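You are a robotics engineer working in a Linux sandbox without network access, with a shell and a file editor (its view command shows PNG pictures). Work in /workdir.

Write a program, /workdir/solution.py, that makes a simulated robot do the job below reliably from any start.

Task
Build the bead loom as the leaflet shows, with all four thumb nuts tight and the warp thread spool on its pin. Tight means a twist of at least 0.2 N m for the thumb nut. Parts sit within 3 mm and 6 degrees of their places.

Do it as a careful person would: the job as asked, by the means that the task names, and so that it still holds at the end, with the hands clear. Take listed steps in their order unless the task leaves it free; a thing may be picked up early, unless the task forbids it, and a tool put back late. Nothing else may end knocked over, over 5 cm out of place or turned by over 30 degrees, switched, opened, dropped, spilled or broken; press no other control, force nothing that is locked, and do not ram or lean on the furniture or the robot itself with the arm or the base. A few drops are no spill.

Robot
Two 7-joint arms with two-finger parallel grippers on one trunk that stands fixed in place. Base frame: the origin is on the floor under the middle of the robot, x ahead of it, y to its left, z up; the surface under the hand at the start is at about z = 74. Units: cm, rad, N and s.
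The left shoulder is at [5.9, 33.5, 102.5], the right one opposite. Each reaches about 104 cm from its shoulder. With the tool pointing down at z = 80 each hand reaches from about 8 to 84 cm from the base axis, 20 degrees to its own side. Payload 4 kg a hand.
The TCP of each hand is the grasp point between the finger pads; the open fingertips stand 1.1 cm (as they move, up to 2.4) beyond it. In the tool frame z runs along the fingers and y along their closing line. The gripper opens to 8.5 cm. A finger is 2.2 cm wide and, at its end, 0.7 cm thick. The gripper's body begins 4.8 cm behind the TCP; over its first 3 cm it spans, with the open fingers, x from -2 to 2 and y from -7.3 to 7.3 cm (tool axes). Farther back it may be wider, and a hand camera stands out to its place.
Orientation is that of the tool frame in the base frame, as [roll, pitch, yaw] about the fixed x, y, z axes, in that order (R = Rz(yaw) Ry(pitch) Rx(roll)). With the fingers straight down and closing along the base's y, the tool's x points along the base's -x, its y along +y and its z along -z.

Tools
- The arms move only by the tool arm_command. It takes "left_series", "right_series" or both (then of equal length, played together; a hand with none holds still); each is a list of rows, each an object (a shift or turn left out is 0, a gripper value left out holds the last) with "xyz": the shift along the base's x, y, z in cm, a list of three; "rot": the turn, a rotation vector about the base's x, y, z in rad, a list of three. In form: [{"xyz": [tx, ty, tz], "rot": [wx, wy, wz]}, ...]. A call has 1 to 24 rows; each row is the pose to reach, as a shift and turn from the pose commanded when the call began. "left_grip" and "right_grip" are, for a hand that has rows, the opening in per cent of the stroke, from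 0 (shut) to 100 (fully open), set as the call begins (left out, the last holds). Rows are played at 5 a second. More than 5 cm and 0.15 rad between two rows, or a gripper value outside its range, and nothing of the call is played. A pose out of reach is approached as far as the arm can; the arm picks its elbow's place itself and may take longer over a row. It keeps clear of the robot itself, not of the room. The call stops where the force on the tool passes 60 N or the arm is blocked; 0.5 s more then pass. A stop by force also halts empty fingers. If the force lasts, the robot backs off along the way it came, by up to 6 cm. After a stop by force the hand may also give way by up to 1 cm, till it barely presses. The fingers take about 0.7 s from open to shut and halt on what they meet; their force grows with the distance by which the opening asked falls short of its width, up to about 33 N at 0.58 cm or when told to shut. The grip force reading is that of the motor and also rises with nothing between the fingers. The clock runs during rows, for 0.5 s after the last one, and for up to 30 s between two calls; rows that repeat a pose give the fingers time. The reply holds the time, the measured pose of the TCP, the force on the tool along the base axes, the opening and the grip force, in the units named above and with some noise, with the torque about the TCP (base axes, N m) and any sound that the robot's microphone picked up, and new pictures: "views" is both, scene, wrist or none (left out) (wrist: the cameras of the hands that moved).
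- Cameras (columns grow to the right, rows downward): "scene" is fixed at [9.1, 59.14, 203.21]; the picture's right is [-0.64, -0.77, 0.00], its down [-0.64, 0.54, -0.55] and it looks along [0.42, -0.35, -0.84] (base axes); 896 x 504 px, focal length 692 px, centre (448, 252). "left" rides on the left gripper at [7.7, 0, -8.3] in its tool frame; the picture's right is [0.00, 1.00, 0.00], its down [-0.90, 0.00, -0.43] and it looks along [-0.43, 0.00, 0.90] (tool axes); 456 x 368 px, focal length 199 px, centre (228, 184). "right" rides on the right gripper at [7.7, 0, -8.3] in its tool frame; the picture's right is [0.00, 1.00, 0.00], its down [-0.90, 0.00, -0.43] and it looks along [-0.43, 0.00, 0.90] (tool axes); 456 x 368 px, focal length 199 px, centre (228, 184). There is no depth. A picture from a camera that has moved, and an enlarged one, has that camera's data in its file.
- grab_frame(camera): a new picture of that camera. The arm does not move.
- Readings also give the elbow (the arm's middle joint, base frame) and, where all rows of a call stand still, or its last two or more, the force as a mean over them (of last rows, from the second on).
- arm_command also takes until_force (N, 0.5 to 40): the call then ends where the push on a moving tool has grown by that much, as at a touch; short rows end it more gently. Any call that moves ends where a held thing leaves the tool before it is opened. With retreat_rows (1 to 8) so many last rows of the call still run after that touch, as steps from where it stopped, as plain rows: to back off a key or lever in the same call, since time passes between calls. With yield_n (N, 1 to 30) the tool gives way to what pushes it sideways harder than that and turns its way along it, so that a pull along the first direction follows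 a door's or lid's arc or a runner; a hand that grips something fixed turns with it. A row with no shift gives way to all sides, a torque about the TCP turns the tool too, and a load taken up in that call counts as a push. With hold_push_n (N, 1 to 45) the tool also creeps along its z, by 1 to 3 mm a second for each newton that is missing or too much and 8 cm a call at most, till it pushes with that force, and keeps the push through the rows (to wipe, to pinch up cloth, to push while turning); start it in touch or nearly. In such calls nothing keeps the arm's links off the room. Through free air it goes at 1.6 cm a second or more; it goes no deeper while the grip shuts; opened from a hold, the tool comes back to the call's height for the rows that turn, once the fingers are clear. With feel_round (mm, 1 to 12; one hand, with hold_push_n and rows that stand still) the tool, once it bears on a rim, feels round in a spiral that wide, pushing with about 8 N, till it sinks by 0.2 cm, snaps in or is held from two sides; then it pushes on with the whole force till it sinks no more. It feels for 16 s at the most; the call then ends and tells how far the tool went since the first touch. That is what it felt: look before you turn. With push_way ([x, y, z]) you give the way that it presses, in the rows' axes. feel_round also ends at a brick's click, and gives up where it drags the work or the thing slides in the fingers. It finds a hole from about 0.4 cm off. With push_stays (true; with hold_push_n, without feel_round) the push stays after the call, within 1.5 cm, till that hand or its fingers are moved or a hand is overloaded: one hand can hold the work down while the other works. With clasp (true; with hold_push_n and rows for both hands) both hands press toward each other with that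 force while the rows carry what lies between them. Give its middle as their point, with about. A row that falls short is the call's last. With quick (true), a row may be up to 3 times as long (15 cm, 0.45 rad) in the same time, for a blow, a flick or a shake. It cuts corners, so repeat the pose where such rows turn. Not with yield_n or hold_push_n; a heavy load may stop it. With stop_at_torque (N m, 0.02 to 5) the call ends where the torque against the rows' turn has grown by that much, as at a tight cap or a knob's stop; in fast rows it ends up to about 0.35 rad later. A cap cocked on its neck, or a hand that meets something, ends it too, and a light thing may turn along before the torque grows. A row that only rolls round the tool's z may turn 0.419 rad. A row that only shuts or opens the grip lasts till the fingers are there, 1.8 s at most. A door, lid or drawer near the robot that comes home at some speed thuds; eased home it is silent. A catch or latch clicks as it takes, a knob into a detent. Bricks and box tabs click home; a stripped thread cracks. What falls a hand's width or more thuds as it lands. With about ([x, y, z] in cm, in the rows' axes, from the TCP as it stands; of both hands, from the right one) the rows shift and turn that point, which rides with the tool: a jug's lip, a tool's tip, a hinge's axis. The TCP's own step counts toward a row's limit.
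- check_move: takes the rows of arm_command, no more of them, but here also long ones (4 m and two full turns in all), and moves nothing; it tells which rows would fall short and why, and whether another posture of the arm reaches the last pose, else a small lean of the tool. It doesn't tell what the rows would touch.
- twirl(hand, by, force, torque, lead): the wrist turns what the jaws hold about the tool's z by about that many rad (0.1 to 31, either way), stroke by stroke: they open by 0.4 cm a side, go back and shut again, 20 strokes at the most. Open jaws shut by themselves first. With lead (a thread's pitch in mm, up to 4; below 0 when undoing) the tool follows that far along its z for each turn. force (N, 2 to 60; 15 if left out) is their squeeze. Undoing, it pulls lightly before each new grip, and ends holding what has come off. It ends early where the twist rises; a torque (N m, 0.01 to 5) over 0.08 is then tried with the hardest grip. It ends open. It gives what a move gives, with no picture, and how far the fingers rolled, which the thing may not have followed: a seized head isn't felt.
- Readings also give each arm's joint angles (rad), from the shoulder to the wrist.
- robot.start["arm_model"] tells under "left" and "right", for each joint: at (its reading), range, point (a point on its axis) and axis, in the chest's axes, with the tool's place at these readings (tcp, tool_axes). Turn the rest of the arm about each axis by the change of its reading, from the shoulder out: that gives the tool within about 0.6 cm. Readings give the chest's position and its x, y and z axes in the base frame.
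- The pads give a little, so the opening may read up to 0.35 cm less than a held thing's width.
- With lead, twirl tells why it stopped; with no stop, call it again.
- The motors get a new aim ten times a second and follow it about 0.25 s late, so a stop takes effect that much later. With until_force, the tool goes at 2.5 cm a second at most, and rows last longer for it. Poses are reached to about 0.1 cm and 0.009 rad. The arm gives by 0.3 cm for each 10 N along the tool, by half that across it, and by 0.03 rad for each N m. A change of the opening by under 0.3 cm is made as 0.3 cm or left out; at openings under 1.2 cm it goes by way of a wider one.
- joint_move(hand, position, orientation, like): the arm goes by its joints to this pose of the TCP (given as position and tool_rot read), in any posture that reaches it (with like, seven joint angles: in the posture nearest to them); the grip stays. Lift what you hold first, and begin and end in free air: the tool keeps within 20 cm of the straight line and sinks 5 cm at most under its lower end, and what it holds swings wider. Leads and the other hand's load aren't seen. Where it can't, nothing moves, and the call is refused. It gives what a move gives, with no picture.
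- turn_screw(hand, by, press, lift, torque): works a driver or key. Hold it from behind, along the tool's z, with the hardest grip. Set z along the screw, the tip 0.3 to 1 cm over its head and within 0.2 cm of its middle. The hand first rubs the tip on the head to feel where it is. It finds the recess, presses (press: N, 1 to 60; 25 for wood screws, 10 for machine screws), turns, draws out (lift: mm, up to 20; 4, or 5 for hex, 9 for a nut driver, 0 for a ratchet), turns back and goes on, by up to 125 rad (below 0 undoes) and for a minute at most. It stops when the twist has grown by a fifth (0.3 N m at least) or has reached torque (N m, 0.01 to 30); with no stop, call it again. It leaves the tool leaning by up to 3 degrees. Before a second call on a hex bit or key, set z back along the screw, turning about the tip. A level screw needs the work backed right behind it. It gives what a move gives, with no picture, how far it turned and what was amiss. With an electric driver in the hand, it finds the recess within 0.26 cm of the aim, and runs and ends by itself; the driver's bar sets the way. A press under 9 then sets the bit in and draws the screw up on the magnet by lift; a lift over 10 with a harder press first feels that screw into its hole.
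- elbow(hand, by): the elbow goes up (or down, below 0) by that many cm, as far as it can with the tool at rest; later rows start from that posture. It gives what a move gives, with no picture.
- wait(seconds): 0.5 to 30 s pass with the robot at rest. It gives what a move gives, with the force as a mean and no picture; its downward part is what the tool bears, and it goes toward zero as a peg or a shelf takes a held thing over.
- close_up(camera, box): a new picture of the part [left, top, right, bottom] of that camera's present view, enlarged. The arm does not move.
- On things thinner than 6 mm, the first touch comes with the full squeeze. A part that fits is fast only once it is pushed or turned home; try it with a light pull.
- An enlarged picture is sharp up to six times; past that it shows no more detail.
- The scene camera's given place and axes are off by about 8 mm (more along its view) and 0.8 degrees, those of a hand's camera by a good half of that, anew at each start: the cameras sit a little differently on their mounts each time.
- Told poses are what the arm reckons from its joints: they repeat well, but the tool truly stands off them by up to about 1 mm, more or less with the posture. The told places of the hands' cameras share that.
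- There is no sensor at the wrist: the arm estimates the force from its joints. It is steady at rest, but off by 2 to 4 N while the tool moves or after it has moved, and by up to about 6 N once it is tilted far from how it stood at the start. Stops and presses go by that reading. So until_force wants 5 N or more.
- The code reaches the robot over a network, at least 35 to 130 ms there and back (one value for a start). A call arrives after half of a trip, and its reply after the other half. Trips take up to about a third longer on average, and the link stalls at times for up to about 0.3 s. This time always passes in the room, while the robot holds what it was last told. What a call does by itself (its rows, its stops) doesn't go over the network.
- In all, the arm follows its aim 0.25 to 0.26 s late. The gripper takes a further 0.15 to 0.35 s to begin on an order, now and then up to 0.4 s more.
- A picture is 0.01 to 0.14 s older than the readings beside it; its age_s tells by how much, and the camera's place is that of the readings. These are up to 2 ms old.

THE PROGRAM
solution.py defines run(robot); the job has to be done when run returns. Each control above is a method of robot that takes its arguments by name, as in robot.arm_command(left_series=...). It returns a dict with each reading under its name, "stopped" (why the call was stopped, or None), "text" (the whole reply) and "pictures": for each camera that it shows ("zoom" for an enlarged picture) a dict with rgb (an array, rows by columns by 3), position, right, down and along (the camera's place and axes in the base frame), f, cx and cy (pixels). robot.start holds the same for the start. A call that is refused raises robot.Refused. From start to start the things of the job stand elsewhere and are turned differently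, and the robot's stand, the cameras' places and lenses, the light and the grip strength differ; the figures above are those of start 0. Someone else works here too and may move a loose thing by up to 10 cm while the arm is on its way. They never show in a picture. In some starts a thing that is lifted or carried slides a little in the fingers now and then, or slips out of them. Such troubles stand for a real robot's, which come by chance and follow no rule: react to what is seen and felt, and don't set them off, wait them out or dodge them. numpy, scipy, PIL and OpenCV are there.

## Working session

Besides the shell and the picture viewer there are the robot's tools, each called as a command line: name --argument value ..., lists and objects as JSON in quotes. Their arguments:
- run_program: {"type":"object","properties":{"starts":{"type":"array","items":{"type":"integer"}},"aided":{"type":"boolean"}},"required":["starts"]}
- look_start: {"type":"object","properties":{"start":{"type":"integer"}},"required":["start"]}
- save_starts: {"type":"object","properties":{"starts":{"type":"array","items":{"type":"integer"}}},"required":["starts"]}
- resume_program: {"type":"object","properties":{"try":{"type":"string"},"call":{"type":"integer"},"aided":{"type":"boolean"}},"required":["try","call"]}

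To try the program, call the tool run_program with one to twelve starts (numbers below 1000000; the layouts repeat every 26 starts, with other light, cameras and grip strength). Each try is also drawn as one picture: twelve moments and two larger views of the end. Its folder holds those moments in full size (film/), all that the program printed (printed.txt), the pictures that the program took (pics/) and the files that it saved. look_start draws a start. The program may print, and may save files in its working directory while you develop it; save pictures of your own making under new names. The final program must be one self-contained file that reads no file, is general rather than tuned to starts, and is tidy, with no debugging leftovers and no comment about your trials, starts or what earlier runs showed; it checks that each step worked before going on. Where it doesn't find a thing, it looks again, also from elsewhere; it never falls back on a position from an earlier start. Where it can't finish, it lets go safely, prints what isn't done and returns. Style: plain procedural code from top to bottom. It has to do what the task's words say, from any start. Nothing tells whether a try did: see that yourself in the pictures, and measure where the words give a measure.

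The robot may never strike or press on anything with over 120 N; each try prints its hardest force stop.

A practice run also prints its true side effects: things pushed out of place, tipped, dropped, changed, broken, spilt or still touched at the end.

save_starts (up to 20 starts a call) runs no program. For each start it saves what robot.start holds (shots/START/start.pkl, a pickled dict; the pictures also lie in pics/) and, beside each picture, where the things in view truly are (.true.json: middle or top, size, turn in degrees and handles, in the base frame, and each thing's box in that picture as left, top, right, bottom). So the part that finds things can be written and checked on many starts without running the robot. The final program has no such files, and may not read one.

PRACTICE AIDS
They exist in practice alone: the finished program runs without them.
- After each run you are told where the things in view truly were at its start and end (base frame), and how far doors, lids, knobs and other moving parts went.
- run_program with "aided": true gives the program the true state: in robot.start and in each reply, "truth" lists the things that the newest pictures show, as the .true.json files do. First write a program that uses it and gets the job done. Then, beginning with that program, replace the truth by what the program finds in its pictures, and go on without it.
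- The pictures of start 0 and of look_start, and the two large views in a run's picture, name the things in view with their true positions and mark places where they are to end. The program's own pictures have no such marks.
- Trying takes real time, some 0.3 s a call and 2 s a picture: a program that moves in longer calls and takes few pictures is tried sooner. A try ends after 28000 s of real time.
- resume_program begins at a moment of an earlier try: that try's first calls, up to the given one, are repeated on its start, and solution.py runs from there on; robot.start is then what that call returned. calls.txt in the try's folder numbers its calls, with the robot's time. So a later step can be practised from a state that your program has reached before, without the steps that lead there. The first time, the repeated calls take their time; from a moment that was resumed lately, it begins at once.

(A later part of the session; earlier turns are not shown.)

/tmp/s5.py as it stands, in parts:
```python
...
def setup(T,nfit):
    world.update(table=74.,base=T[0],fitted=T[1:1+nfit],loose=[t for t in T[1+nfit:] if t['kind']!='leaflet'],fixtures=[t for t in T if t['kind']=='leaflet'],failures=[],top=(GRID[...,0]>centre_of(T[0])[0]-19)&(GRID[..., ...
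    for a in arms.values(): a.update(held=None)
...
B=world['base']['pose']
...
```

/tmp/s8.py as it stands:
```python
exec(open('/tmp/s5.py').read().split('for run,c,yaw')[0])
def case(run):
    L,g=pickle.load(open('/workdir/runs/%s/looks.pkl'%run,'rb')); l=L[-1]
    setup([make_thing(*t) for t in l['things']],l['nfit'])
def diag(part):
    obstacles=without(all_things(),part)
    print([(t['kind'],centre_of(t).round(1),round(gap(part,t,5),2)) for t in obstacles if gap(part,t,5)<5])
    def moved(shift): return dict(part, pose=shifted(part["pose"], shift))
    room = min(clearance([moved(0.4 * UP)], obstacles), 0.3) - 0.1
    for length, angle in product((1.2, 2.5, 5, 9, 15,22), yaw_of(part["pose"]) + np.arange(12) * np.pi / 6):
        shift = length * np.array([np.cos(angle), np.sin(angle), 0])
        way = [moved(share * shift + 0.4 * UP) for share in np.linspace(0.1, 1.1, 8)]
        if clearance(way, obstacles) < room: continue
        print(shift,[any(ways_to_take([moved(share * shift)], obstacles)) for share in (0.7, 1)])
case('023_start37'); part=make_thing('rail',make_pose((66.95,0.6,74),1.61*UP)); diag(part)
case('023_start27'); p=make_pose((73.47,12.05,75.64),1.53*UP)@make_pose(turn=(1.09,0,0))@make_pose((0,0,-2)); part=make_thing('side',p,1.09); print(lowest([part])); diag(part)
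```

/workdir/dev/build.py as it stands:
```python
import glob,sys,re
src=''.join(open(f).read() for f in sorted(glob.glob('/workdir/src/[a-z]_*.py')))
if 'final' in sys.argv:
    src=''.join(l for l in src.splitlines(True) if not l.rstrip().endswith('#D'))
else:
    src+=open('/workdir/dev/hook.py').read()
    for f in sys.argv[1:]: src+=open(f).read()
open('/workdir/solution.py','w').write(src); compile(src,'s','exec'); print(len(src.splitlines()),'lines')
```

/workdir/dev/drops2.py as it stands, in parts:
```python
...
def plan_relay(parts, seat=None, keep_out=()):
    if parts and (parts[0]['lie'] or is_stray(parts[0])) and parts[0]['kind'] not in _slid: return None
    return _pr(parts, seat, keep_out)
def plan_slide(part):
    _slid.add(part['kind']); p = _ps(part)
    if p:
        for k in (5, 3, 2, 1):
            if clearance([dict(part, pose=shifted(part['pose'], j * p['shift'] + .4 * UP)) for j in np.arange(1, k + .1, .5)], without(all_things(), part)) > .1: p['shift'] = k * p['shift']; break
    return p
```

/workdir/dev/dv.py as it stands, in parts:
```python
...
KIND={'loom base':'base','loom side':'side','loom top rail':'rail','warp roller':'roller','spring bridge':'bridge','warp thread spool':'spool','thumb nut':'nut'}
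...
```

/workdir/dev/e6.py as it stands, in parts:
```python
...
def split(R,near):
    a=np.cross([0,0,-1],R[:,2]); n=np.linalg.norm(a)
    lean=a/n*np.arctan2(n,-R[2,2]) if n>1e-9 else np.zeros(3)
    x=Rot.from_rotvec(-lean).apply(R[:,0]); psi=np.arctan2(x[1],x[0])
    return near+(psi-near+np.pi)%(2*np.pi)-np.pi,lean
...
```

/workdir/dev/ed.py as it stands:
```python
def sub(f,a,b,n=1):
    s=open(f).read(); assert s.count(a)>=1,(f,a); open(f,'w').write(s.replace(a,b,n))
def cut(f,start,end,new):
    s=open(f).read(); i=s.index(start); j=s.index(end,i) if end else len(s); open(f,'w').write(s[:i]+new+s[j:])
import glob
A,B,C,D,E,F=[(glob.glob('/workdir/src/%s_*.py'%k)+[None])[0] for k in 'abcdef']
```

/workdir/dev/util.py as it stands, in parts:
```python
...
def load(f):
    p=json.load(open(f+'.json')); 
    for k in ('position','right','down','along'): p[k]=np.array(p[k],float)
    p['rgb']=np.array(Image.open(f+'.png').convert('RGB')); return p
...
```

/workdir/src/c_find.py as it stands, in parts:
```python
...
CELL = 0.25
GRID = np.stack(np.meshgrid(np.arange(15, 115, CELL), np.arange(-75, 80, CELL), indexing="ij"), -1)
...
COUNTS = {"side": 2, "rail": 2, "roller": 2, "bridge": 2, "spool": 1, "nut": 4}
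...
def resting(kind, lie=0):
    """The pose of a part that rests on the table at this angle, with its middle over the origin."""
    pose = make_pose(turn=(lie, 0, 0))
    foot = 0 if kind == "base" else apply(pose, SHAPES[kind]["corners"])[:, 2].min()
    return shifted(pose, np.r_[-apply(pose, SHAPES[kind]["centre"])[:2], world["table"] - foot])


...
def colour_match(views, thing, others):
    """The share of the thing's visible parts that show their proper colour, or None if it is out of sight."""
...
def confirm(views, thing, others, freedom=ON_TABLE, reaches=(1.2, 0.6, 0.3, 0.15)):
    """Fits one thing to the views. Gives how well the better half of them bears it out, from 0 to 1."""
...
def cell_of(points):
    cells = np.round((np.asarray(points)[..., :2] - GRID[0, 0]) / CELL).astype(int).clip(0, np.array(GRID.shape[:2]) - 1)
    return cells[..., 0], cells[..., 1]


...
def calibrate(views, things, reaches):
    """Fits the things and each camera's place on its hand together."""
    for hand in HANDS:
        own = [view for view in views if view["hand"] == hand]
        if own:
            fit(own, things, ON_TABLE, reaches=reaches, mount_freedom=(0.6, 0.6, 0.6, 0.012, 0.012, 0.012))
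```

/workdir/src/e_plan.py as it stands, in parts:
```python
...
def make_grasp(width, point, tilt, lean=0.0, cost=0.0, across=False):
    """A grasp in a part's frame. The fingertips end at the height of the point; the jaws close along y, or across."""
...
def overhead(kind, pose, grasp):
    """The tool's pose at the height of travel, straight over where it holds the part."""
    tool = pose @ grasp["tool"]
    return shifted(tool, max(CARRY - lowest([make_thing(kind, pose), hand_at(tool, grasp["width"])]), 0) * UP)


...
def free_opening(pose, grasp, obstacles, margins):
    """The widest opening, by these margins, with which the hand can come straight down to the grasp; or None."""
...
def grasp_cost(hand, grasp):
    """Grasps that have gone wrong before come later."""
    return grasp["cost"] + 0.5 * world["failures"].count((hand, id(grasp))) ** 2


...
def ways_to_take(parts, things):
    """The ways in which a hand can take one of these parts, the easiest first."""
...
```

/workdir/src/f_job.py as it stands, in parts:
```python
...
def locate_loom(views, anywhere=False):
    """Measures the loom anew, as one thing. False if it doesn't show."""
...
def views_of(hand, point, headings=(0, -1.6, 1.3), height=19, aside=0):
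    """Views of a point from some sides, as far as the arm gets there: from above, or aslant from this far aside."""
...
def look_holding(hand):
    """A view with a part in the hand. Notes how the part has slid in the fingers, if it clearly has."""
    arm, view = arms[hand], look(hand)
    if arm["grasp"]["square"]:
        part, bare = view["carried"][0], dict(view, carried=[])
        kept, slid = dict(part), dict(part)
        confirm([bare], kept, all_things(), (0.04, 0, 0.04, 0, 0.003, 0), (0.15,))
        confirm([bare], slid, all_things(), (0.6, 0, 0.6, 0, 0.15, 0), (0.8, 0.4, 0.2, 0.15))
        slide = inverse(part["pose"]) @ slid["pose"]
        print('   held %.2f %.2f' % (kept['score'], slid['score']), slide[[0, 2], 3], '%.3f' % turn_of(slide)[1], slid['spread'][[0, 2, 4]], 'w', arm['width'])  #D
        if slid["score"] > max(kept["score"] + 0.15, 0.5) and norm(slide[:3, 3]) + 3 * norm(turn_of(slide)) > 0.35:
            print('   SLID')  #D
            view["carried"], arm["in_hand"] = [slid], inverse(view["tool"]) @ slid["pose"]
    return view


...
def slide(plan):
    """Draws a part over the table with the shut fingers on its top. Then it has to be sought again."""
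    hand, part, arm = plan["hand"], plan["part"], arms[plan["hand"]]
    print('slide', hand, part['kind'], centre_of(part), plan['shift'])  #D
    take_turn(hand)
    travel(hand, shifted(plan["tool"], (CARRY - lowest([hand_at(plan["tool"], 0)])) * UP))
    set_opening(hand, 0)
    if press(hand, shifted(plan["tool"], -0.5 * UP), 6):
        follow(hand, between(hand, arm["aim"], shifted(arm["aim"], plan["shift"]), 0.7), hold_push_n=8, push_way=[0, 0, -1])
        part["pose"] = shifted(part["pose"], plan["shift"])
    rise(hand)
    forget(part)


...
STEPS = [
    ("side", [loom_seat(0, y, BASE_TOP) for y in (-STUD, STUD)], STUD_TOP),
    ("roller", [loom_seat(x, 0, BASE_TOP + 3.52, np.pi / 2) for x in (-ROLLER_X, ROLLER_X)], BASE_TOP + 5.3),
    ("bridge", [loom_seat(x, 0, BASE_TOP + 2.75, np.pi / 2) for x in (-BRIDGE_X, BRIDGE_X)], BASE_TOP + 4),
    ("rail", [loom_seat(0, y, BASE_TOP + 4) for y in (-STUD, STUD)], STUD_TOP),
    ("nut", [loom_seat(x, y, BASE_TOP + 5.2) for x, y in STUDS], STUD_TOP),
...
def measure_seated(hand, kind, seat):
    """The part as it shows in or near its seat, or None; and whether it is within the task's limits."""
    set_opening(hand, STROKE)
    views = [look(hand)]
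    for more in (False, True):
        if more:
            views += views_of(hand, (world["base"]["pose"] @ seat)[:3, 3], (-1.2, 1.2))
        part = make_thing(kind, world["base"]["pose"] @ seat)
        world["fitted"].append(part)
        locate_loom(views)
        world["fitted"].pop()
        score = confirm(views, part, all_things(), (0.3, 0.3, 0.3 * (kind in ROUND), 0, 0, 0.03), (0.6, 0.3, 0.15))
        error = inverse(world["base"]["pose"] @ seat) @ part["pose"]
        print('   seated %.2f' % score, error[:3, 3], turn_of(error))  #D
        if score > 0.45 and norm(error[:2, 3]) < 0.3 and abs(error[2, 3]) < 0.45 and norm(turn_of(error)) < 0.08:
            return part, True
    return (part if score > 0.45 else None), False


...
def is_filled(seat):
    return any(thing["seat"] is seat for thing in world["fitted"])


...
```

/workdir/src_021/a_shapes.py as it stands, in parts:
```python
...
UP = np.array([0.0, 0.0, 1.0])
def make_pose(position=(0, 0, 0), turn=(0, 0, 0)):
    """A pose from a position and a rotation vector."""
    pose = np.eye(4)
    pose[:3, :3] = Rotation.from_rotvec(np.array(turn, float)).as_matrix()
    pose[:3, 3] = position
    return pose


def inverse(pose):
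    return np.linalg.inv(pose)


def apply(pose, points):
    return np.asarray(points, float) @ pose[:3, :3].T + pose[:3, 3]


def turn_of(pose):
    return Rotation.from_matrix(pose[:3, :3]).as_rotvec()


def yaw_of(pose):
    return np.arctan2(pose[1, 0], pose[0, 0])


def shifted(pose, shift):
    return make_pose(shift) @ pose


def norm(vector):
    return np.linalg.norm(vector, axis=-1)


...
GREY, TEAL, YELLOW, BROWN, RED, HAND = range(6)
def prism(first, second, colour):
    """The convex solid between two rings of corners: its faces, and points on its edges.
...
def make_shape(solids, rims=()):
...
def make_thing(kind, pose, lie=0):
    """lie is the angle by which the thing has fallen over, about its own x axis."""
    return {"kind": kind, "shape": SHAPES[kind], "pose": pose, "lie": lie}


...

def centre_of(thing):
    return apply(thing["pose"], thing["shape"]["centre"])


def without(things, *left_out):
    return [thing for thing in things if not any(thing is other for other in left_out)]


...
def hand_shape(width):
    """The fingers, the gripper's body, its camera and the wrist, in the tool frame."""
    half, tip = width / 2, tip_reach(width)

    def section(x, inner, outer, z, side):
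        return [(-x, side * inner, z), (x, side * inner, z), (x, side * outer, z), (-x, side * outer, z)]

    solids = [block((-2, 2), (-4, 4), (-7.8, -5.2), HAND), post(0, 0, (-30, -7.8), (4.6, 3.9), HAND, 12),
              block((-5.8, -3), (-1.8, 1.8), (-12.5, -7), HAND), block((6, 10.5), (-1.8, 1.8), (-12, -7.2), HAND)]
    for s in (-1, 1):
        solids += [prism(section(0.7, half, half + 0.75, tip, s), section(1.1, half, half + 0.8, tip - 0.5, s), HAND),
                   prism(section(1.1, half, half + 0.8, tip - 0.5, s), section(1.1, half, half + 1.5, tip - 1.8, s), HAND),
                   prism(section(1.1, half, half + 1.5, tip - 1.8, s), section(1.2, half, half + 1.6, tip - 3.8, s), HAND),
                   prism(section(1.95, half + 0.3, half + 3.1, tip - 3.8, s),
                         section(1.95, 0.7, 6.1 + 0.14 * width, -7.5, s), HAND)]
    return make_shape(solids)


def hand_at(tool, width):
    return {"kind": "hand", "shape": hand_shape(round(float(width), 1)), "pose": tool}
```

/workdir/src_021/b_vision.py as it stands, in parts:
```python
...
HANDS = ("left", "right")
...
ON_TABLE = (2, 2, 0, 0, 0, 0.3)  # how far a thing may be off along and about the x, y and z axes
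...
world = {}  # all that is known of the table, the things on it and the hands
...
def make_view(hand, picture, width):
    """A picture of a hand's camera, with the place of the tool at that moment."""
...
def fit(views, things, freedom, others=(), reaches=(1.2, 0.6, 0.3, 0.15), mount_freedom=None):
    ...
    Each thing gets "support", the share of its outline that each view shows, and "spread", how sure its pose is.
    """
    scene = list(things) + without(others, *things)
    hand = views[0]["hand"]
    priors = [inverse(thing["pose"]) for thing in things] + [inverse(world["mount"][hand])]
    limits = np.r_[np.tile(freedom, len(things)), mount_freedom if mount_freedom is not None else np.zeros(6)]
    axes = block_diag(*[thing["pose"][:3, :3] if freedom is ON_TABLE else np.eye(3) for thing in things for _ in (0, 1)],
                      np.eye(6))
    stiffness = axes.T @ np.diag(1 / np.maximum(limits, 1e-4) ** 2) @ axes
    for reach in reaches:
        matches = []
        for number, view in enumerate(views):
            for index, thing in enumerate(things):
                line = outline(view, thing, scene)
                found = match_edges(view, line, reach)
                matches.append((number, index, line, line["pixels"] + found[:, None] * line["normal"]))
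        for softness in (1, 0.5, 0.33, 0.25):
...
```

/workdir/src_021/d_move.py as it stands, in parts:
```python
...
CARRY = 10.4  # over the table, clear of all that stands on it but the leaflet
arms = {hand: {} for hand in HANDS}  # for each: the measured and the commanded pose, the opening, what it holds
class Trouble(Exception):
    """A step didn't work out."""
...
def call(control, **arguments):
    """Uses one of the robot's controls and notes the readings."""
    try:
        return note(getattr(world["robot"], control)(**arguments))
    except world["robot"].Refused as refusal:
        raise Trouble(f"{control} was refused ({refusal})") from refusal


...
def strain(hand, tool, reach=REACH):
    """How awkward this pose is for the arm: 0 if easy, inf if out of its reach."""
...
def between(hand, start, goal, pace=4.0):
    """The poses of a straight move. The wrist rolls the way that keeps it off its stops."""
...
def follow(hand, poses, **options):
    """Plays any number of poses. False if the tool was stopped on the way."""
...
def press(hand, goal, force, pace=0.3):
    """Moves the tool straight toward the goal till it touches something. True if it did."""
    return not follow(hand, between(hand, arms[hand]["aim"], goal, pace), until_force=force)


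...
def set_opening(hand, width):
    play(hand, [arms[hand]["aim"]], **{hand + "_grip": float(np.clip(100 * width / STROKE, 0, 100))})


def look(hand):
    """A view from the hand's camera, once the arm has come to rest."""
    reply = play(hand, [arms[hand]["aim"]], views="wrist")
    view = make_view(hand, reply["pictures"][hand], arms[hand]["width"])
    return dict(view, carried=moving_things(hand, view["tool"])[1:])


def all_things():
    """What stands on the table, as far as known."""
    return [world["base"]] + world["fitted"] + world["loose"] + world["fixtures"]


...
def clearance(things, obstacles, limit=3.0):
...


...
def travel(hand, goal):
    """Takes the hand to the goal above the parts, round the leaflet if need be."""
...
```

```bash
cd /workdir; cat > /tmp/v3.py <<'E'
exec(open('/tmp/s5.py').read().split('for run,c,yaw')[0])
import gc,builtins
_p=print
def print(*a):
    if not str(a[0]).startswith('   '): _p(*a,flush=True)
for run in sys.argv[1:]:
    run=run.split('/')[-1]
    try: L,g=pickle.load(open('runs/'+run+'/looks.pkl','rb'))
    except Exception: continue
    world.update(gains=g,table=74.,mount={})
    for i,l in enumerate(L):
        if i and L[i-1]['held'] and L[i-1]['held'][0]=='bridge' and not l['held'] and l['nfit'] in (4,5) and l['truth']:
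            world['mount'][l['hand']]=l['mount']
            setup([make_thing(*t) for t in l['things']],l['nfit'])
            v=make_view(l['hand'],l['pic'],l['width']); B=world['base']['pose']
            seat=min(STEPS[2][1],key=lambda s:norm((B@s)[:2,3]-v['tool'][:2,3]))
            T=[t for t in l['truth'] if t['name']=='spring bridge' and norm(t['centre'][:2]-(B@seat)[:2,3])<1.5 and t['centre'][2]>80]
            if not T: continue
            S=[t['centre'] for t in l['truth'] if t['name']=='loom side']
            if (B@seat)[:3,0]@v['tool'][:3,0]<0: seat=seat@make_pose(turn=np.pi*UP)
            true=(np.array(T[0]['centre'])-np.mean(S,0))@(B@seat)[:3,0] if len(S)==2 else np.nan
            sets=[[v]]
            if run=='023_start40' and l['n']==371: sets.append([v]+[make_view(k['hand'],k['pic'],k['width']) for k in L[i+1:i+3]])
            for views in sets:
                world['fitted'].append(make_thing('bridge',B@seat)); locate_loom(views); world['fitted'].pop(); B=world['base']['pose']
                out=[]
                for dx in (0,-.5,.5):
                    part=make_thing('bridge',B@seat@make_pose((dx,0,0)))
                    s=confirm(views,part,all_things(),(0.3,0.3,0,0,0,0.03),(0.6,0.3,0.15))
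                    out.append((round(float(s),2),round(float((inverse(B@seat)@part['pose'])[0,3]),2)))
                print(run,l['n'],'true %.2f'%true,out)
    del L; gc.collect()
E
python3 /tmp/v3.py runs/023* runs/015* runs/021* runs/022* runs/013*
```

```text
023_start37 399 true -0.09 [(0.71, 0.01), (0.7, -0.06), (0.69, 0.03)]
023_start37 482 true 0.08 [(0.85, 0.07), (0.76, -0.22), (0.85, 0.09)]
023_start40 371 true -0.40 [(0.75, -0.42), (0.75, -0.45), (0.64, 0.5)]
023_start40 371 true -0.40 [(0.75, 0.09), (0.77, -0.48), (0.66, 0.15)]
023_start40 423 true -0.38 [(0.84, -0.36), (0.71, -0.36), (0.46, 0.67)]
023_start40 460 true 0.10 [(0.74, 0.03), (0.76, 0.02), (0.77, 0.04)]
023_start43 404 true -0.03 [(0.9, 0.04), (0.94, 0.02), (0.92, 0.07)]
023_start43 423 true 0.05 [(0.73, 0.07), (0.72, 0.05), (0.66, 0.53)]
015_start27 183 true 0.04 [(0.84, -0.03), (0.84, -0.04), (0.75, 0.22)]
015_start27 204 true -0.12 [(0.88, -0.05), (0.87, -0.08), (0.89, -0.02)]
015_start30 196 true 0.10 [(0.81, 0.01), (0.77, -0.01), (0.75, 0.63)]
015_start30 218 true 0.01 [(0.78, 0.0), (0.78, -0.03), (0.73, 0.05)]
015_start31 249 true 0.06 [(0.85, 0.0), (0.9, -0.03), (0.85, 0.03)]
015_start31 270 true 0.03 [(0.83, 0.03), (0.81, 0.02), (0.8, 0.17)]
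015_start36 176 true 0.08 [(0.83, 0.05), (0.82, -0.15), (0.83, 0.09)]
015_start36 197 true 0.11 [(0.84, 0.02), (0.88, 0.0), (0.71, 0.25)]
015_start37 151 true 0.14 [(0.71, -0.21), (0.7, -0.22), (0.71, 0.05)]
015_start37 172 true -0.02 [(0.93, 0.02), (0.95, -0.01), (0.93, 0.04)]
015_start40 152 true 0.12 [(0.7, 0.11), (0.6, -0.03), (0.7, 0.14)]
015_start40 173 true 0.08 [(0.78, 0.07), (0.77, 0.06), (0.72, 0.09)]
015_start43 167 true -0.02 [(0.67, 0.01), (0.65, -0.01), (0.67, 0.03)]
015_start43 208 true 0.14 [(0.37, 0.09), (0.37, 0.08), (0.4, 0.1)]
015_start47 263 true 0.03 [(0.79, 0.06), (0.74, -0.03), (0.77, 0.08)]
015_start47 285 true 0.03 [(0.88, 0.01), (0.9, -0.0), (0.9, 0.03)]
021_start36 183 true -0.10 [(0.75, -0.05), (0.75, -0.08), (0.79, -0.02)]
021_start36 204 true 0.09 [(0.86, 0.05), (0.86, 0.03), (0.77, 0.24)]
021_start57 193 true 0.03 [(0.77, 0.03), (0.81, -0.0), (0.79, 0.05)]
021_start57 214 true 0.05 [(0.71, -0.06), (0.73, -0.07), (0.74, 0.2)]
021_start66 152 true -0.01 [(0.77, -0.17), (0.76, -0.19), (0.75, 0.09)]
021_start66 173 true 0.02 [(0.83, 0.05), (0.86, 0.02), (0.82, 0.06)]
021_start72 174 true 0.03 [(0.64, 0.05), (0.61, -0.19), (0.61, 0.06)]
021_start72 195 true 0.04 [(0.64, 0.01), (0.68, 0.0), (0.63, 0.53)]
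022_start27 438 true -0.05 [(0.89, -0.05), (0.89, -0.05), (0.79, 0.59)]
022_start27 459 true -0.01 [(0.71, 0.06), (0.67, -0.39), (0.64, 0.57)]
022_start27 563 true 0.03 [(0.73, 0.14), (0.67, 0.12), (0.72, 0.16)]
022_start33 459 true -0.02 [(0.91, -0.08), (0.88, -0.09), (0.91, -0.05)]
022_start33 482 true 0.02 [(0.83, -0.03), (0.8, -0.49), (0.89, 0.48)]
022_start33 634 true 0.12 [(0.9, 0.12), (0.89, 0.09), (0.92, 0.14)]
022_start35 394 true -0.04 [(0.86, 0.07), (0.84, -0.18), (0.81, 0.27)]
022_start35 533 true 0.04 [(0.78, -0.01), (0.72, -0.26), (0.79, -0.0)]
013_start26 198 true 0.12 [(0.83, 0.12), (0.77, -0.24), (0.87, 0.14)]
013_start26 219 true 0.07 [(0.76, 0.15), (0.61, -0.5), (0.78, 0.18)]
013_start27 191 true -0.02 [(0.78, 0.05), (0.85, 0.03), (0.89, 0.3)]
013_start27 216 true 0.00 [(0.81, 0.07), (0.77, 0.04), (0.82, 0.1)]
013_start29 160 true 0.08 [(0.79, 0.17), (0.68, -0.34), (0.77, 0.18)]
013_start29 182 true -0.08 [(0.72, -0.11), (0.73, -0.12), (0.76, -0.09)]
013_start31 179 true 0.05 [(0.8, 0.06), (0.75, 0.03), (0.83, 0.08)]
013_start31 200 true 0.06 [(0.9, 0.02), (0.87, 0.0), (0.84, 0.17)]
013_start33 205 true -0.04 [(0.88, 0.08), (0.89, -0.09), (0.87, 0.09)]
013_start33 226 true 0.03 [(0.87, -0.03), (0.9, -0.07), (0.86, -0.01)]
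013_start35 153 true 0.07 [(0.91, 0.07), (0.86, -0.09), (0.93, 0.09)]
013_start35 178 true 0.02 [(0.82, 0.07), (0.77, -0.14), (0.83, 0.09)]
013_start36 184 true -0.09 [(0.59, -0.09), (0.6, -0.13), (0.67, 0.05)]
013_start36 205 true 0.18 [(0.62, 0.09), (0.5, -0.5), (0.74, 0.33)]
013_start40 163 true -0.01 [(0.75, 0.12), (0.62, -0.34), (0.74, 0.14)]
013_start40 184 true -0.00 [(0.8, 0.16), (0.79, -0.1), (0.82, 0.17)]
013_start41 156 true 0.04 [(0.83, 0.05), (0.8, 0.03), (0.79, 0.6)]
013_start41 178 true 0.06 [(0.92, 0.12), (0.89, 0.11), (0.92, 0.14)]
013_start42 159 true 0.02 [(0.86, -0.14), (0.84, -0.21), (0.89, 0.11)]
013_start42 184 true -0.01 [(0.81, 0.06), (0.82, -0.0), (0.81, 0.08)]
013_start43 212 true 0.06 [(0.75, 0.09), (0.77, 0.06), (0.72, 0.11)]
013_start43 233 true 0.05 [(0.67, 0.14), (0.46, -0.5), (0.67, 0.35)]
```

```bash
cd /workdir; cp -r src src_023; cat > /tmp/e1.py <<'E'
exec(open('dev/ed.py').read())
cut(E,'def plan_slide(part):',None,'''def plan_slide(part):
    """A way to draw a part along with the shut fingers on its top, at best to where it can be taken; or None."""
    obstacles, corners = without(all_things(), part), apply(part["pose"], part["shape"]["corners"])
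    top, yaw = np.r_[centre_of(part)[:2], corners[:, 2].max()], yaw_of(part["pose"])

    def moved(shift):
        return dict(part, pose=shifted(part["pose"], shift))

    room, options = min(clearance([moved(0.4 * UP)], obstacles), 0.3) - 0.1, []
    for length, angle in product((1.2, 2.5, 5, 9, 15, 22), yaw + np.arange(12) * np.pi / 6):
        shift = length * np.array([np.cos(angle), np.sin(angle), 0])
        way = [moved(share * shift + 0.4 * UP) for share in np.linspace(0.1, 1.1, 8)]
        if clearance(way, obstacles) > room and world["top"][cell_of(corners + 1.5 * shift)].all():
            freed = sum(any(ways_to_take([moved(share * shift)], obstacles)) for share in (0.7, 1))
            options.append((-freed, length if freed else -length, shift))
    for _, _, shift in sorted(options, key=lambda option: option[:2]):
        for tilt, heading, hand in product((0, 0.3, 0.6), yaw + np.arange(16) * np.pi / 8, HANDS):
            grasp = make_grasp(0, (0, 0, 0), tilt)
            way = [make_pose(top + share * shift, heading * UP) for share in np.linspace(0, 1, 6)]
            tools = [shifted(pose @ grasp["tool"], height * UP) for pose in way for height in (0, CARRY)]
            if (all(strain(hand, tool) < 3 for tool in tools)
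                    and all(free_opening(pose, grasp, obstacles, (0.2,)) for pose in way)):
                return {"hand": hand, "part": part, "tool": tools[0], "shift": shift}
    return None


''')
sub(F,'press(hand, shifted(plan["tool"], -0.5 * UP), 6)','press(hand, shifted(plan["tool"], -1.2 * UP), 6)')
sub(F,'(0.6, 0, 0.6, 0, 0.15, 0), (0.8, 0.4, 0.2, 0.15))','(0.04, 0, 0.6, 0, 0.15, 0), (0.8, 0.4, 0.2, 0.15))')
sub(F,'Notes how the part has slid in the fingers, if it clearly has.','Notes if the part has clearly sunk or swung in the fingers.')
sub(F,'''    views = [look(hand)]
    for more in (False, True):''','''    views, part, score = [look(hand)], None, 0
    for more in (False, True):''')
sub(F,'''        part = make_thing(kind, world["base"]["pose"] @ seat)
        world["fitted"].append(part)''','''        if score < 0.6:
            part = make_thing(kind, world["base"]["pose"] @ seat)
        world["fitted"].append(part)''')
E
python3 /tmp/e1.py
cat >> /tmp/s8.py <<'E'
E
cat > /tmp/s9.py <<'E'
exec(open('/tmp/s8.py').read().split("case('023_start37')")[0])
def go_(part):
    world['loose'].append(part)
    for k in range(3):
        t0=time.time(); q=plan_relay([part])
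        if q: print('relay',q['hand'],q['grasp']['cost'],time.time()-t0); break
        q=plan_slide(part); print('slide',q and (q['hand'],q['shift']),time.time()-t0)
        if not q: break
        part['pose']=shifted(part['pose'],q['shift'])
case('023_start37'); go_(make_thing('rail',make_pose((66.95,0.6,74),1.61*UP)))
case('023_start27'); go_(make_thing('side',make_pose((73.47,12.05,75.64),1.53*UP)@make_pose(turn=(1.09,0,0))@make_pose((0,0,-2)),1.09))
E
python3 /tmp/s9.py; python3 /tmp/s5.py
```

```text
slide None 12.70685362815857
slide ('left', array([-0.367, -8.993,  0.   ])) 9.773598194122314
relay right 18.199469468957453 0.4565565586090088
[73.375 14.72  74.8  ] ('left', array([-0.131,  1.193,  0.   ])) 2.520357847213745
[73.244 15.913 74.8  ] ('left', array([  2.398, -21.869,   0.   ])) 4.072955131530762
relay left 13.0 1.5707963267948966 0.6407470703125
[77.37 16.7  74.8 ] ('left', array([ 2.406, -0.677,  0.   ])) 5.243760347366333
relay left 13.0 1.5707963267948966 0.5773451328277588
bridge (-0.6, 0.5) relay left 13.65 1.5707963267948966 0.6341972351074219
bridge (0, 1.9) relay left 3.93 0.28 0.2386472225189209
bridge (2, 0) relay right 13.65 1.5707963267948966 0.2880582809448242
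nut (6.5, 2.3) relay left 0.44999999999999996 0 0.968472957611084
nut (7, 0) relay left 11.2 3.141592653589793 1.4833297729492188
nut (4.5, 2.4) relay left 0.44999999999999996 0 0.9731171131134033
```

```bash
cd /workdir; cat > /tmp/v4.py <<'E'
exec(open('dev/dv.py').read())
import gc
NAME={v:k for k,v in KIND.items()}
R=[]
for run in sys.argv[1:]:
    L,g=pickle.load(open(run+'/looks.pkl','rb'))
    world.update(gains=g,table=74.,mount={})
    for l in L:
        if not l['held'] or not l['truth']: continue
        world['mount'][l['hand']]=l['mount']
        v=make_view(l['hand'],l['pic'],l['width']); k=l['held'][0]
        th=make_thing(k,v['tool']@l['held'][1]); c=centre_of(th)
        T=[t for t in l['truth'] if t['name']==NAME[k]]
        if not T or abs(th['pose'][2,2])<0.99 : continue
        t=min(T,key=lambda t:norm(t['centre']-c)); d=(t['centre']-c)@th['pose'][:3,:3]
        if norm(d)>2: continue
        O=[make_thing(*t) for t in l['things']]
        kept,slid=dict(th),dict(th)
        confirm([v],kept,O,(0.04,0,0.04,0,0.003,0),(0.15,)); confirm([v],slid,O,(0.04,0,0.6,0,0.15,0),(0.8,0.4,0.2,0.15))
        s=inverse(th['pose'])@slid['pose']
        R.append((k,kept['score'],slid['score'],s[0,3],s[2,3],turn_of(s)[1],d[0],d[2],t.get('tilt',0)))
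        if abs(d[2])>.35 or (slid['score']>max(kept['score']+.15,.5) and norm(s[:3,3])+3*norm(turn_of(s))>.35): print(run,l['n'],k,np.array(R[-1][1:]).round(2),flush=True)
    del L; gc.collect()
for k in COUNTS:
    a=np.array([r[1:] for r in R if r[0]==k]); 
    if len(a): print(k,len(a),'gain',np.percentile(a[:,1]-a[:,0],[50,90,99,100]),'dx',np.percentile(abs(a[:,2]),[50,90,100]),'dz err',np.percentile(abs(a[:,3]-a[:,6]),[50,90,100]),'rot',np.percentile(abs(a[:,4]),[50,90,100]))
E
python3 /tmp/v4.py runs/015* runs/021* runs/023_start40 runs/020_start40 runs/013_start43 runs/013_start42
```

```text
runs/015_start27 197 bridge [ 0.37  0.62 -0.    0.3  -0.03 -0.18  0.09  0.  ]
runs/015_start30 252 rail [ 0.5   0.75 -0.01  0.59  0.09  0.08 -0.06  5.  ]
runs/015_start31 57 side [ 0.8   0.89  0.01 -0.42 -0.02  0.03 -0.49  0.  ]
runs/015_start31 69 side [ 0.83  0.9   0.01 -0.37 -0.02 -0.05 -0.48  1.  ]
runs/015_start31 82 side [ 0.84  0.87  0.01 -0.28 -0.02 -0.03 -0.4   0.  ]
runs/015_start31 112 side [ 0.81  0.82  0.01 -0.45 -0.01  0.08 -0.51  0.  ]
runs/015_start31 125 side [ 0.74  0.8   0.01 -0.36 -0.01 -0.   -0.37  0.  ]
runs/015_start40 162 bridge [ 0.67  0.72  0.01 -0.42  0.09  0.03 -0.67  1.  ]
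runs/015_start40 164 bridge [ 0.48  0.72  0.01 -0.74  0.02  0.08 -0.71  1.  ]
runs/015_start43 177 bridge [ 0.35  0.47 -0.   -0.62 -0.06  0.04 -1.19  3.  ]
runs/015_start43 182 bridge [ 0.86  0.83 -0.01 -0.49  0.15  0.25 -0.64  4.  ]
runs/021_start57 87 side [ 0.85  0.94 -0.   -0.35 -0.   -0.02 -0.39  0.  ]
runs/021_start66 164 bridge [ 0.49  0.68 -0.01  0.37 -0.11 -0.16  0.16  0.  ]
runs/023_start40 1023 rail [ 0.81  0.97 -0.   -0.21 -0.07 -0.07 -0.26  4.  ]
runs/020_start40 698 bridge [ 0.61  0.78  0.   -0.6   0.02  0.08 -0.6   1.  ]
runs/013_start43 53 side [ 0.87  0.95  0.   -0.43 -0.01  0.09 -0.52  0.  ]
runs/013_start43 55 side [ 0.83  0.9   0.01 -0.43 -0.01  0.   -0.46  0.  ]
runs/013_start43 57 side [ 0.87  0.94  0.   -0.43 -0.01  0.08 -0.46  0.  ]
runs/013_start43 69 side [ 0.86  0.93  0.   -0.64 -0.    0.01 -0.76  1.  ]
runs/013_start43 81 side [ 0.86  0.94  0.01 -0.61 -0.01  0.   -0.73  0.  ]
runs/013_start43 94 side [ 0.61  0.68  0.   -0.55 -0.01 -0.11 -0.62  0.  ]
side 115 gain [0.008 0.039 0.082 0.086] dx [0.005 0.014 0.021] dz err [0.049 0.128 0.186] rot [0.004 0.011 0.023]
rail 160 gain [0.    0.042 0.161 0.252] dx [0.006 0.017 0.04 ] dz err [0.055 0.119 0.65 ] rot [0.004 0.061 0.095]
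roller 104 gain [0.001 0.045 0.1   0.134] dx [0.013 0.036 0.047] dz err [0.06  0.204 1.145] rot [0.019 0.043 0.075]
bridge 107 gain [0.02  0.114 0.236 0.241] dx [0.004 0.014 0.018] dz err [0.056 0.245 0.956] rot [0.028 0.071 0.148]
spool 38 gain [0.004 0.03  0.036 0.037] dx [0.012 0.019 0.024] dz err [0.068 0.121 0.185] rot [0.023 0.034 0.037]
nut 159 gain [0.    0.036 0.075 0.077] dx [0.001 0.003 0.006] dz err [0.05  0.139 0.336] rot [0.041 0.071 0.099]
```

```bash
cd /workdir; cat > /tmp/e1.py <<'E'
exec(open('dev/ed.py').read())
sub(E,'''        for tilt, heading, hand in product((0, 0.3, 0.6), yaw + np.arange(16) * np.pi / 8, HANDS):
            grasp = make_grasp(0, (0, 0, 0), tilt)
''','''        for tilt, lean, heading, hand in product((0, 0.3, 0.6), (0, 0.3, -0.3), yaw + np.arange(12) * np.pi / 6, HANDS):
            grasp = make_grasp(0, (0, 0, 0), tilt, lean)
''')
sub(F,'''        if slid["score"] > max(kept["score"] + 0.15, 0.5) and norm(slide[:3, 3]) + 3 * norm(turn_of(slide)) > 0.35:
''','''        needed = max(kept["score"] + 0.15, 0.5 if slide[2, 3] < 0 else 0.8)  # a part seldom slides up
        if slid["score"] > needed and norm(slide[:3, 3]) + 3 * norm(turn_of(slide)) > 0.35:
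''')
E
python3 /tmp/e1.py; python3 /tmp/s9.py; awk 'length>120 && !/#D$/' src/*.py | wc -l;  awk 'length>120 && !/#D$/{print FILENAME":"FNR": "$0}' src/*.py
```

```text
slide ('right', array([2.498, 0.098, 0.   ])) 10.607598543167114
relay right 3.5999999999999996 0.3697628974914551
slide ('left', array([-0.367, -8.993,  0.   ])) 10.27373218536377
relay right 18.199469468957453 0.45203685760498047
21
src/a_shapes.py:169:     return dict(things[0], shape=make_shape([prism(*np.split(apply(frame @ thing["pose"], solid["corners"]), 2), solid["colour"])
src/a_shapes.py:198:                    prism(section(1.1, half, half + 0.8, tip - 0.5, s), section(1.1, half, half + 1.5, tip - 1.8, s), HAND),
src/a_shapes.py:199:                    prism(section(1.1, half, half + 1.5, tip - 1.8, s), section(1.2, half, half + 1.6, tip - 3.8, s), HAND),
src/b_vision.py:188:     axes = block_diag(*[thing["pose"][:3, :3] if freedom is ON_TABLE else np.eye(3) for thing in things for _ in (0, 1)],
src/c_find.py:85:     points = apply(thing["pose"], np.vstack([0.7 * solid["edges"][::3, :3] + 0.3 * solid["centre"] for solid in solids]))
src/c_find.py:115:     scores = [support * (colour_match([view], thing, others) or 0) ** 0.5 for view, support in zip(views, thing["support"])]
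src/c_find.py:148:             guesses.append(make_thing(kind, make_pose(place, (yaw_of(part["pose"]) + turn) * UP) @ resting(kind, lie), lie))
src/c_find.py:165:     depth, expected, is_plain = (a.reshape(classes.shape) for a in (np.minimum(depth, ground), expected.clip(0), is_plain))
src/c_find.py:211:         scores = ndimage.map_coordinates(evidence, [np.broadcast_to(colours, cells.shape[1:]), *cells], order=0, cval=-0.5)
src/c_find.py:232:     turns = [make_pose(shape["centre"], (angle, 0, 0)) @ make_pose(-shape["centre"]) for angle in np.arange(1, 8) * np.pi / 4]
src/c_find.py:316:     cells = np.round((np.asarray(points)[..., :2] - GRID[0, 0]) / CELL).astype(int).clip(0, np.array(GRID.shape[:2]) - 1)
src/d_move.py:103:     rows = [{"xyz": (pose[:3, 3] - start[:3, 3]).tolist(), "rot": turn_of(pose @ inverse(start)).tolist()} for pose in poses]
src/d_move.py:176:     return [hand_at(tool, arm["width"])] + ([make_thing(arm["held"]["kind"], tool @ arm["in_hand"])] if arm["held"] else [])
src/e_plan.py:20:             "cost": cost + 3 * abs(tilt) + 12 * abs(lean), "square": lean == 0 and not across, "lie": 0, "margin": np.inf}
src/e_plan.py:164:                     cost = grasp_cost(hand, grasp) + takes[0][0] + puts[0][0] + 0.02 * norm(centre_of(part) - seat[:3, 3])
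src/f_job.py:108:     views = views[-3:] + views_of(hand, point, np.array([-2.4, -1.4, 0, 1.4, 2.4]) + np.random.uniform(-0.2, 0.2), 20, 12)
src/f_job.py:186:         calibrate([view for view in views if view["hand"] == hand] + close, [base] + world["loose"], (0.6, 0.3, 0.15, 0.15))
src/f_job.py:311:         follow(hand, between(hand, arm["aim"], shifted(arm["aim"], plan["shift"]), 0.7), hold_push_n=8, push_way=[0, 0, -1])
src/f_job.py:430:     """Lowers the held part till it sits, feeling for the way where it catches. False if it stays over slack too high."""
src/f_job.py:622:     world["doubts"] += [f"a {kind} doesn't show in its seat" for kind, match in matches if match is not None and match < 0.3]
src/f_job.py:640:     undone = world["doubts"] + [f"a {kind} isn't fitted" for kind, seats, _ in STEPS for seat in seats if not is_filled(seat)]
```

```bash
cd /workdir; cat > /tmp/e1.py <<'E'
exec(open('dev/ed.py').read())
cut(A,'''    return dict(things[0], shape=make_shape([prism(''','''

def centre_of''','''    solids = [prism(*np.split(apply(frame @ thing["pose"], solid["corners"]), 2), solid["colour"])
              for thing in things for solid in thing["shape"]["solids"]]
    return dict(things[0], shape=make_shape(solids))
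''')
cut(A,'''    for s in (-1, 1):
        solids += [prism(section(0.7''','''    return make_shape(solids)


def hand_at''','''    for s in (-1, 1):
        finger = [section(x, half, half + thickness, tip - back, s)
                  for x, thickness, back in ((0.7, 0.75, 0), (1.1, 0.8, 0.5), (1.1, 1.5, 1.8), (1.2, 1.6, 3.8))]
        solids += [prism(first, second, HAND) for first, second in zip(finger, finger[1:])]
        solids.append(prism(section(1.95, half + 0.3, half + 3.1, tip - 3.8, s),
                            section(1.95, 0.7, 6.1 + 0.14 * width, -7.5, s), HAND))
''')
cut(B,'''    axes = block_diag(*[thing''','''    stiffness =''','''    frames = [thing["pose"][:3, :3] if freedom is ON_TABLE else np.eye(3) for thing in things]
    axes = block_diag(*np.repeat(frames, 2, 0), np.eye(6))
''')
sub(C,'''    points = apply(thing["pose"], np.vstack([0.7 * solid["edges"][::3, :3] + 0.3 * solid["centre"] for solid in solids]))
''','''    points = np.vstack([0.7 * solid["edges"][::3, :3] + 0.3 * solid["centre"] for solid in solids])
    points = apply(thing["pose"], points)
''')
sub(C,'''    scores = [support * (colour_match([view], thing, others) or 0) ** 0.5 for view, support in zip(views, thing["support"])]
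''','''    scores = thing["support"] * np.sqrt([colour_match([view], thing, others) or 0 for view in views])
''')
sub(C,'''            guesses.append(make_thing(kind, make_pose(place, (yaw_of(part["pose"]) + turn) * UP) @ resting(kind, lie), lie))
''','''            pose = make_pose(place, (yaw_of(part["pose"]) + turn) * UP) @ resting(kind, lie)
            guesses.append(make_thing(kind, pose, lie))
''')
sub(C,'''    depth, expected, is_plain = (a.reshape(classes.shape) for a in (np.minimum(depth, ground), expected.clip(0), is_plain))
''','''    depth, expected = np.minimum(depth, ground), expected.clip(0)
    depth, expected, is_plain = (values.reshape(classes.shape) for values in (depth, expected, is_plain))
''')
sub(C,'''        scores = ndimage.map_coordinates(evidence, [np.broadcast_to(colours, cells.shape[1:]), *cells], order=0, cval=-0.5)
''','''        layers = np.broadcast_to(colours, cells.shape[1:])
        scores = ndimage.map_coordinates(evidence, [layers, *cells], order=0, cval=-0.5)
''')
sub(C,'''    turns = [make_pose(shape["centre"], (angle, 0, 0)) @ make_pose(-shape["centre"]) for angle in np.arange(1, 8) * np.pi / 4]
    return guesses[:6] + [dict(guesses[0], pose=guesses[0]["pose"] @ turn) for turn in turns]
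''','''    rolls = [make_pose(shape["centre"], (k * np.pi / 4, 0, 0)) @ make_pose(-shape["centre"]) for k in range(1, 8)]
    return guesses[:6] + [dict(guesses[0], pose=guesses[0]["pose"] @ rolled) for rolled in rolls]
''')
sub(C,'''    cells = np.round((np.asarray(points)[..., :2] - GRID[0, 0]) / CELL).astype(int).clip(0, np.array(GRID.shape[:2]) - 1)
''','''    cells = np.round((np.asarray(points)[..., :2] - GRID[0, 0]) / CELL).astype(int)
    cells = cells.clip(0, np.array(GRID.shape[:2]) - 1)
''')
sub(D,'''"rot": turn_of(pose @ inverse(start)).tolist()} for pose in poses]''','''"rot": turn_of(pose @ inverse(start)).tolist()}
            for pose in poses]''')
sub(D,'''    return [hand_at(tool, arm["width"])] + ([make_thing(arm["held"]["kind"], tool @ arm["in_hand"])] if arm["held"] else [])
''','''    held = [make_thing(arm["held"]["kind"], tool @ arm["in_hand"])] if arm["held"] else []
    return [hand_at(tool, arm["width"])] + held
''')
sub(E,'''            "cost": cost + 3 * abs(tilt) + 12 * abs(lean), "square": lean == 0 and not across, "lie": 0, "margin": np.inf}''','''            "cost": cost + 3 * abs(tilt) + 12 * abs(lean), "square": lean == 0 and not across, "lie": 0,
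            "margin": np.inf}''')
sub(E,'''                    cost = grasp_cost(hand, grasp) + takes[0][0] + puts[0][0] + 0.02 * norm(centre_of(part) - seat[:3, 3])
''','''                    distance = norm(centre_of(part) - seat[:3, 3])
                    cost = grasp_cost(hand, grasp) + takes[0][0] + puts[0][0] + 0.02 * distance
''')
sub(F,'''    views = views[-3:] + views_of(hand, point, np.array([-2.4, -1.4, 0, 1.4, 2.4]) + np.random.uniform(-0.2, 0.2), 20, 12)
''','''    headings = np.array([-2.4, -1.4, 0, 1.4, 2.4]) + np.random.uniform(-0.2, 0.2)
    views = views[-3:] + views_of(hand, point, headings, 20, 12)
''')
sub(F,'''        calibrate([view for view in views if view["hand"] == hand] + close, [base] + world["loose"], (0.6, 0.3, 0.15, 0.15))
''','''        own = [view for view in views if view["hand"] == hand]
        calibrate(own + close, [base] + world["loose"], (0.6, 0.3, 0.15, 0.15))
''')
sub(F,'''        follow(hand, between(hand, arm["aim"], shifted(arm["aim"], plan["shift"]), 0.7), hold_push_n=8, push_way=[0, 0, -1])
''','''        way = between(hand, arm["aim"], shifted(arm["aim"], plan["shift"]), 0.7)
        follow(hand, way, hold_push_n=8, push_way=[0, 0, -1])
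''')
sub(F,'''"""Lowers the held part till it sits, feeling for the way where it catches. False if it stays over slack too high."""''','''"""Lowers the held part, feeling for the way where it catches. True if it ends within slack of its seat."""''')
sub(F,'''    world["doubts"] += [f"a {kind} doesn't show in its seat" for kind, match in matches if match is not None and match < 0.3]
''','''    world["doubts"] += [f"a {kind} doesn't show in its seat" for kind, match in matches
                        if match is not None and match < 0.3]
''')
sub(F,'''    undone = world["doubts"] + [f"a {kind} isn't fitted" for kind, seats, _ in STEPS for seat in seats if not is_filled(seat)]
''','''    undone = world["doubts"] + [f"a {kind} isn't fitted" for kind, seats, _ in STEPS for seat in seats
                                if not is_filled(seat)]
''')
E
python3 /tmp/e1.py; awk 'length>120 && !/#D$/{print FILENAME":"FNR": "$0}' src/*.py
python3 - <<'E'
import numpy as np,glob
def load(d):
    g={}
    for f in sorted(glob.glob(d+'/[a-e]_*.py')): exec(open(f).read(),g)
    return g
a,b=load('/workdir/src_023'),load('/workdir/src')
for w in (0,1.6,8.5): print(np.abs(a['hand_shape'](w)['corners']-b['hand_shape'](w)['corners']).max())
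E
cat > dev/drops3.py <<'E'

_insert = insert; _drops = {'side': 1, 'roller': 0, 'bridge': 0, 'rail': 2, 'nut': 0, 'spool': 0}; _rng = np.random.default_rng(int(_tm.time() * 1000) % 100000); _just = {}
STEPS[4:] = []
_NAME = {'side': 'loom side', 'rail': 'loom top rail', 'roller': 'warp roller', 'bridge': 'spring bridge', 'spool': 'warp thread spool', 'nut': 'thumb nut'}
def insert(hand, seat, entry):
    arm = arms[hand]; kind = arm['held']['kind']; key = (kind, len(world['fitted']))
    if kind in ('bridge', 'roller') and key not in _just and (kind == 'bridge' or len(world['fitted']) == 2):
        _just[key] = 1; d = _rng.choice([-1, 1]) * _rng.uniform(0.4, 0.7); print('OFFSET', kind, d)
        return _insert(hand, seat @ make_pose((d, 0, 0)), entry) if kind == 'roller' else _off(hand, seat, entry, d)
    if _drops[kind] > 0 and key not in _just:
        _just[key] = 1; _drops[kind] -= 1; B = world['base']['pose']
        pose = B @ make_pose((0, np.sign(seat[1, 3]) * _rng.uniform(2.4, 3.2), 0), _rng.uniform(-.05, .05) * UP) @ seat
        tool = overhead(kind, pose, arm['grasp'])
        if strain(hand, tool) < np.inf:
            travel(hand, tool)
            arm['held'] = None; set_opening(hand, arm['width'] + 1.5); call('wait', seconds=1.5); look(hand)
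            world['lost_near'] = arm['tool'][:3, 3]; world['plan'] = None
            print('DROP', kind, [(t['centre'], t['yaw'], t.get('tilt')) for t in _S['last'].get('truth') or [] if t['name'] == _NAME[kind] and norm(np.array(t['centre'][:2]) - arm['tool'][:2, 3]) < 22])
            raise Trouble('dropped on purpose')
    return _insert(hand, seat, entry)
def _off(hand, seat, entry, d):
    global true_seat
    t = true_seat; true_seat = lambda *a: t(*a) @ make_pose((d, 0, 0))
    try: _insert(hand, seat, entry)
    finally: true_seat = t
E
sed -i "s/return _insert(hand, seat @ make_pose((d, 0, 0)), entry) if kind == 'roller' else _off(hand, seat, entry, d)/return _off(hand, seat, entry, d)/" dev/drops3.py
python3 dev/build.py dev/drops3.py
```

```text
0.0
0.0
0.0
2004 lines
```

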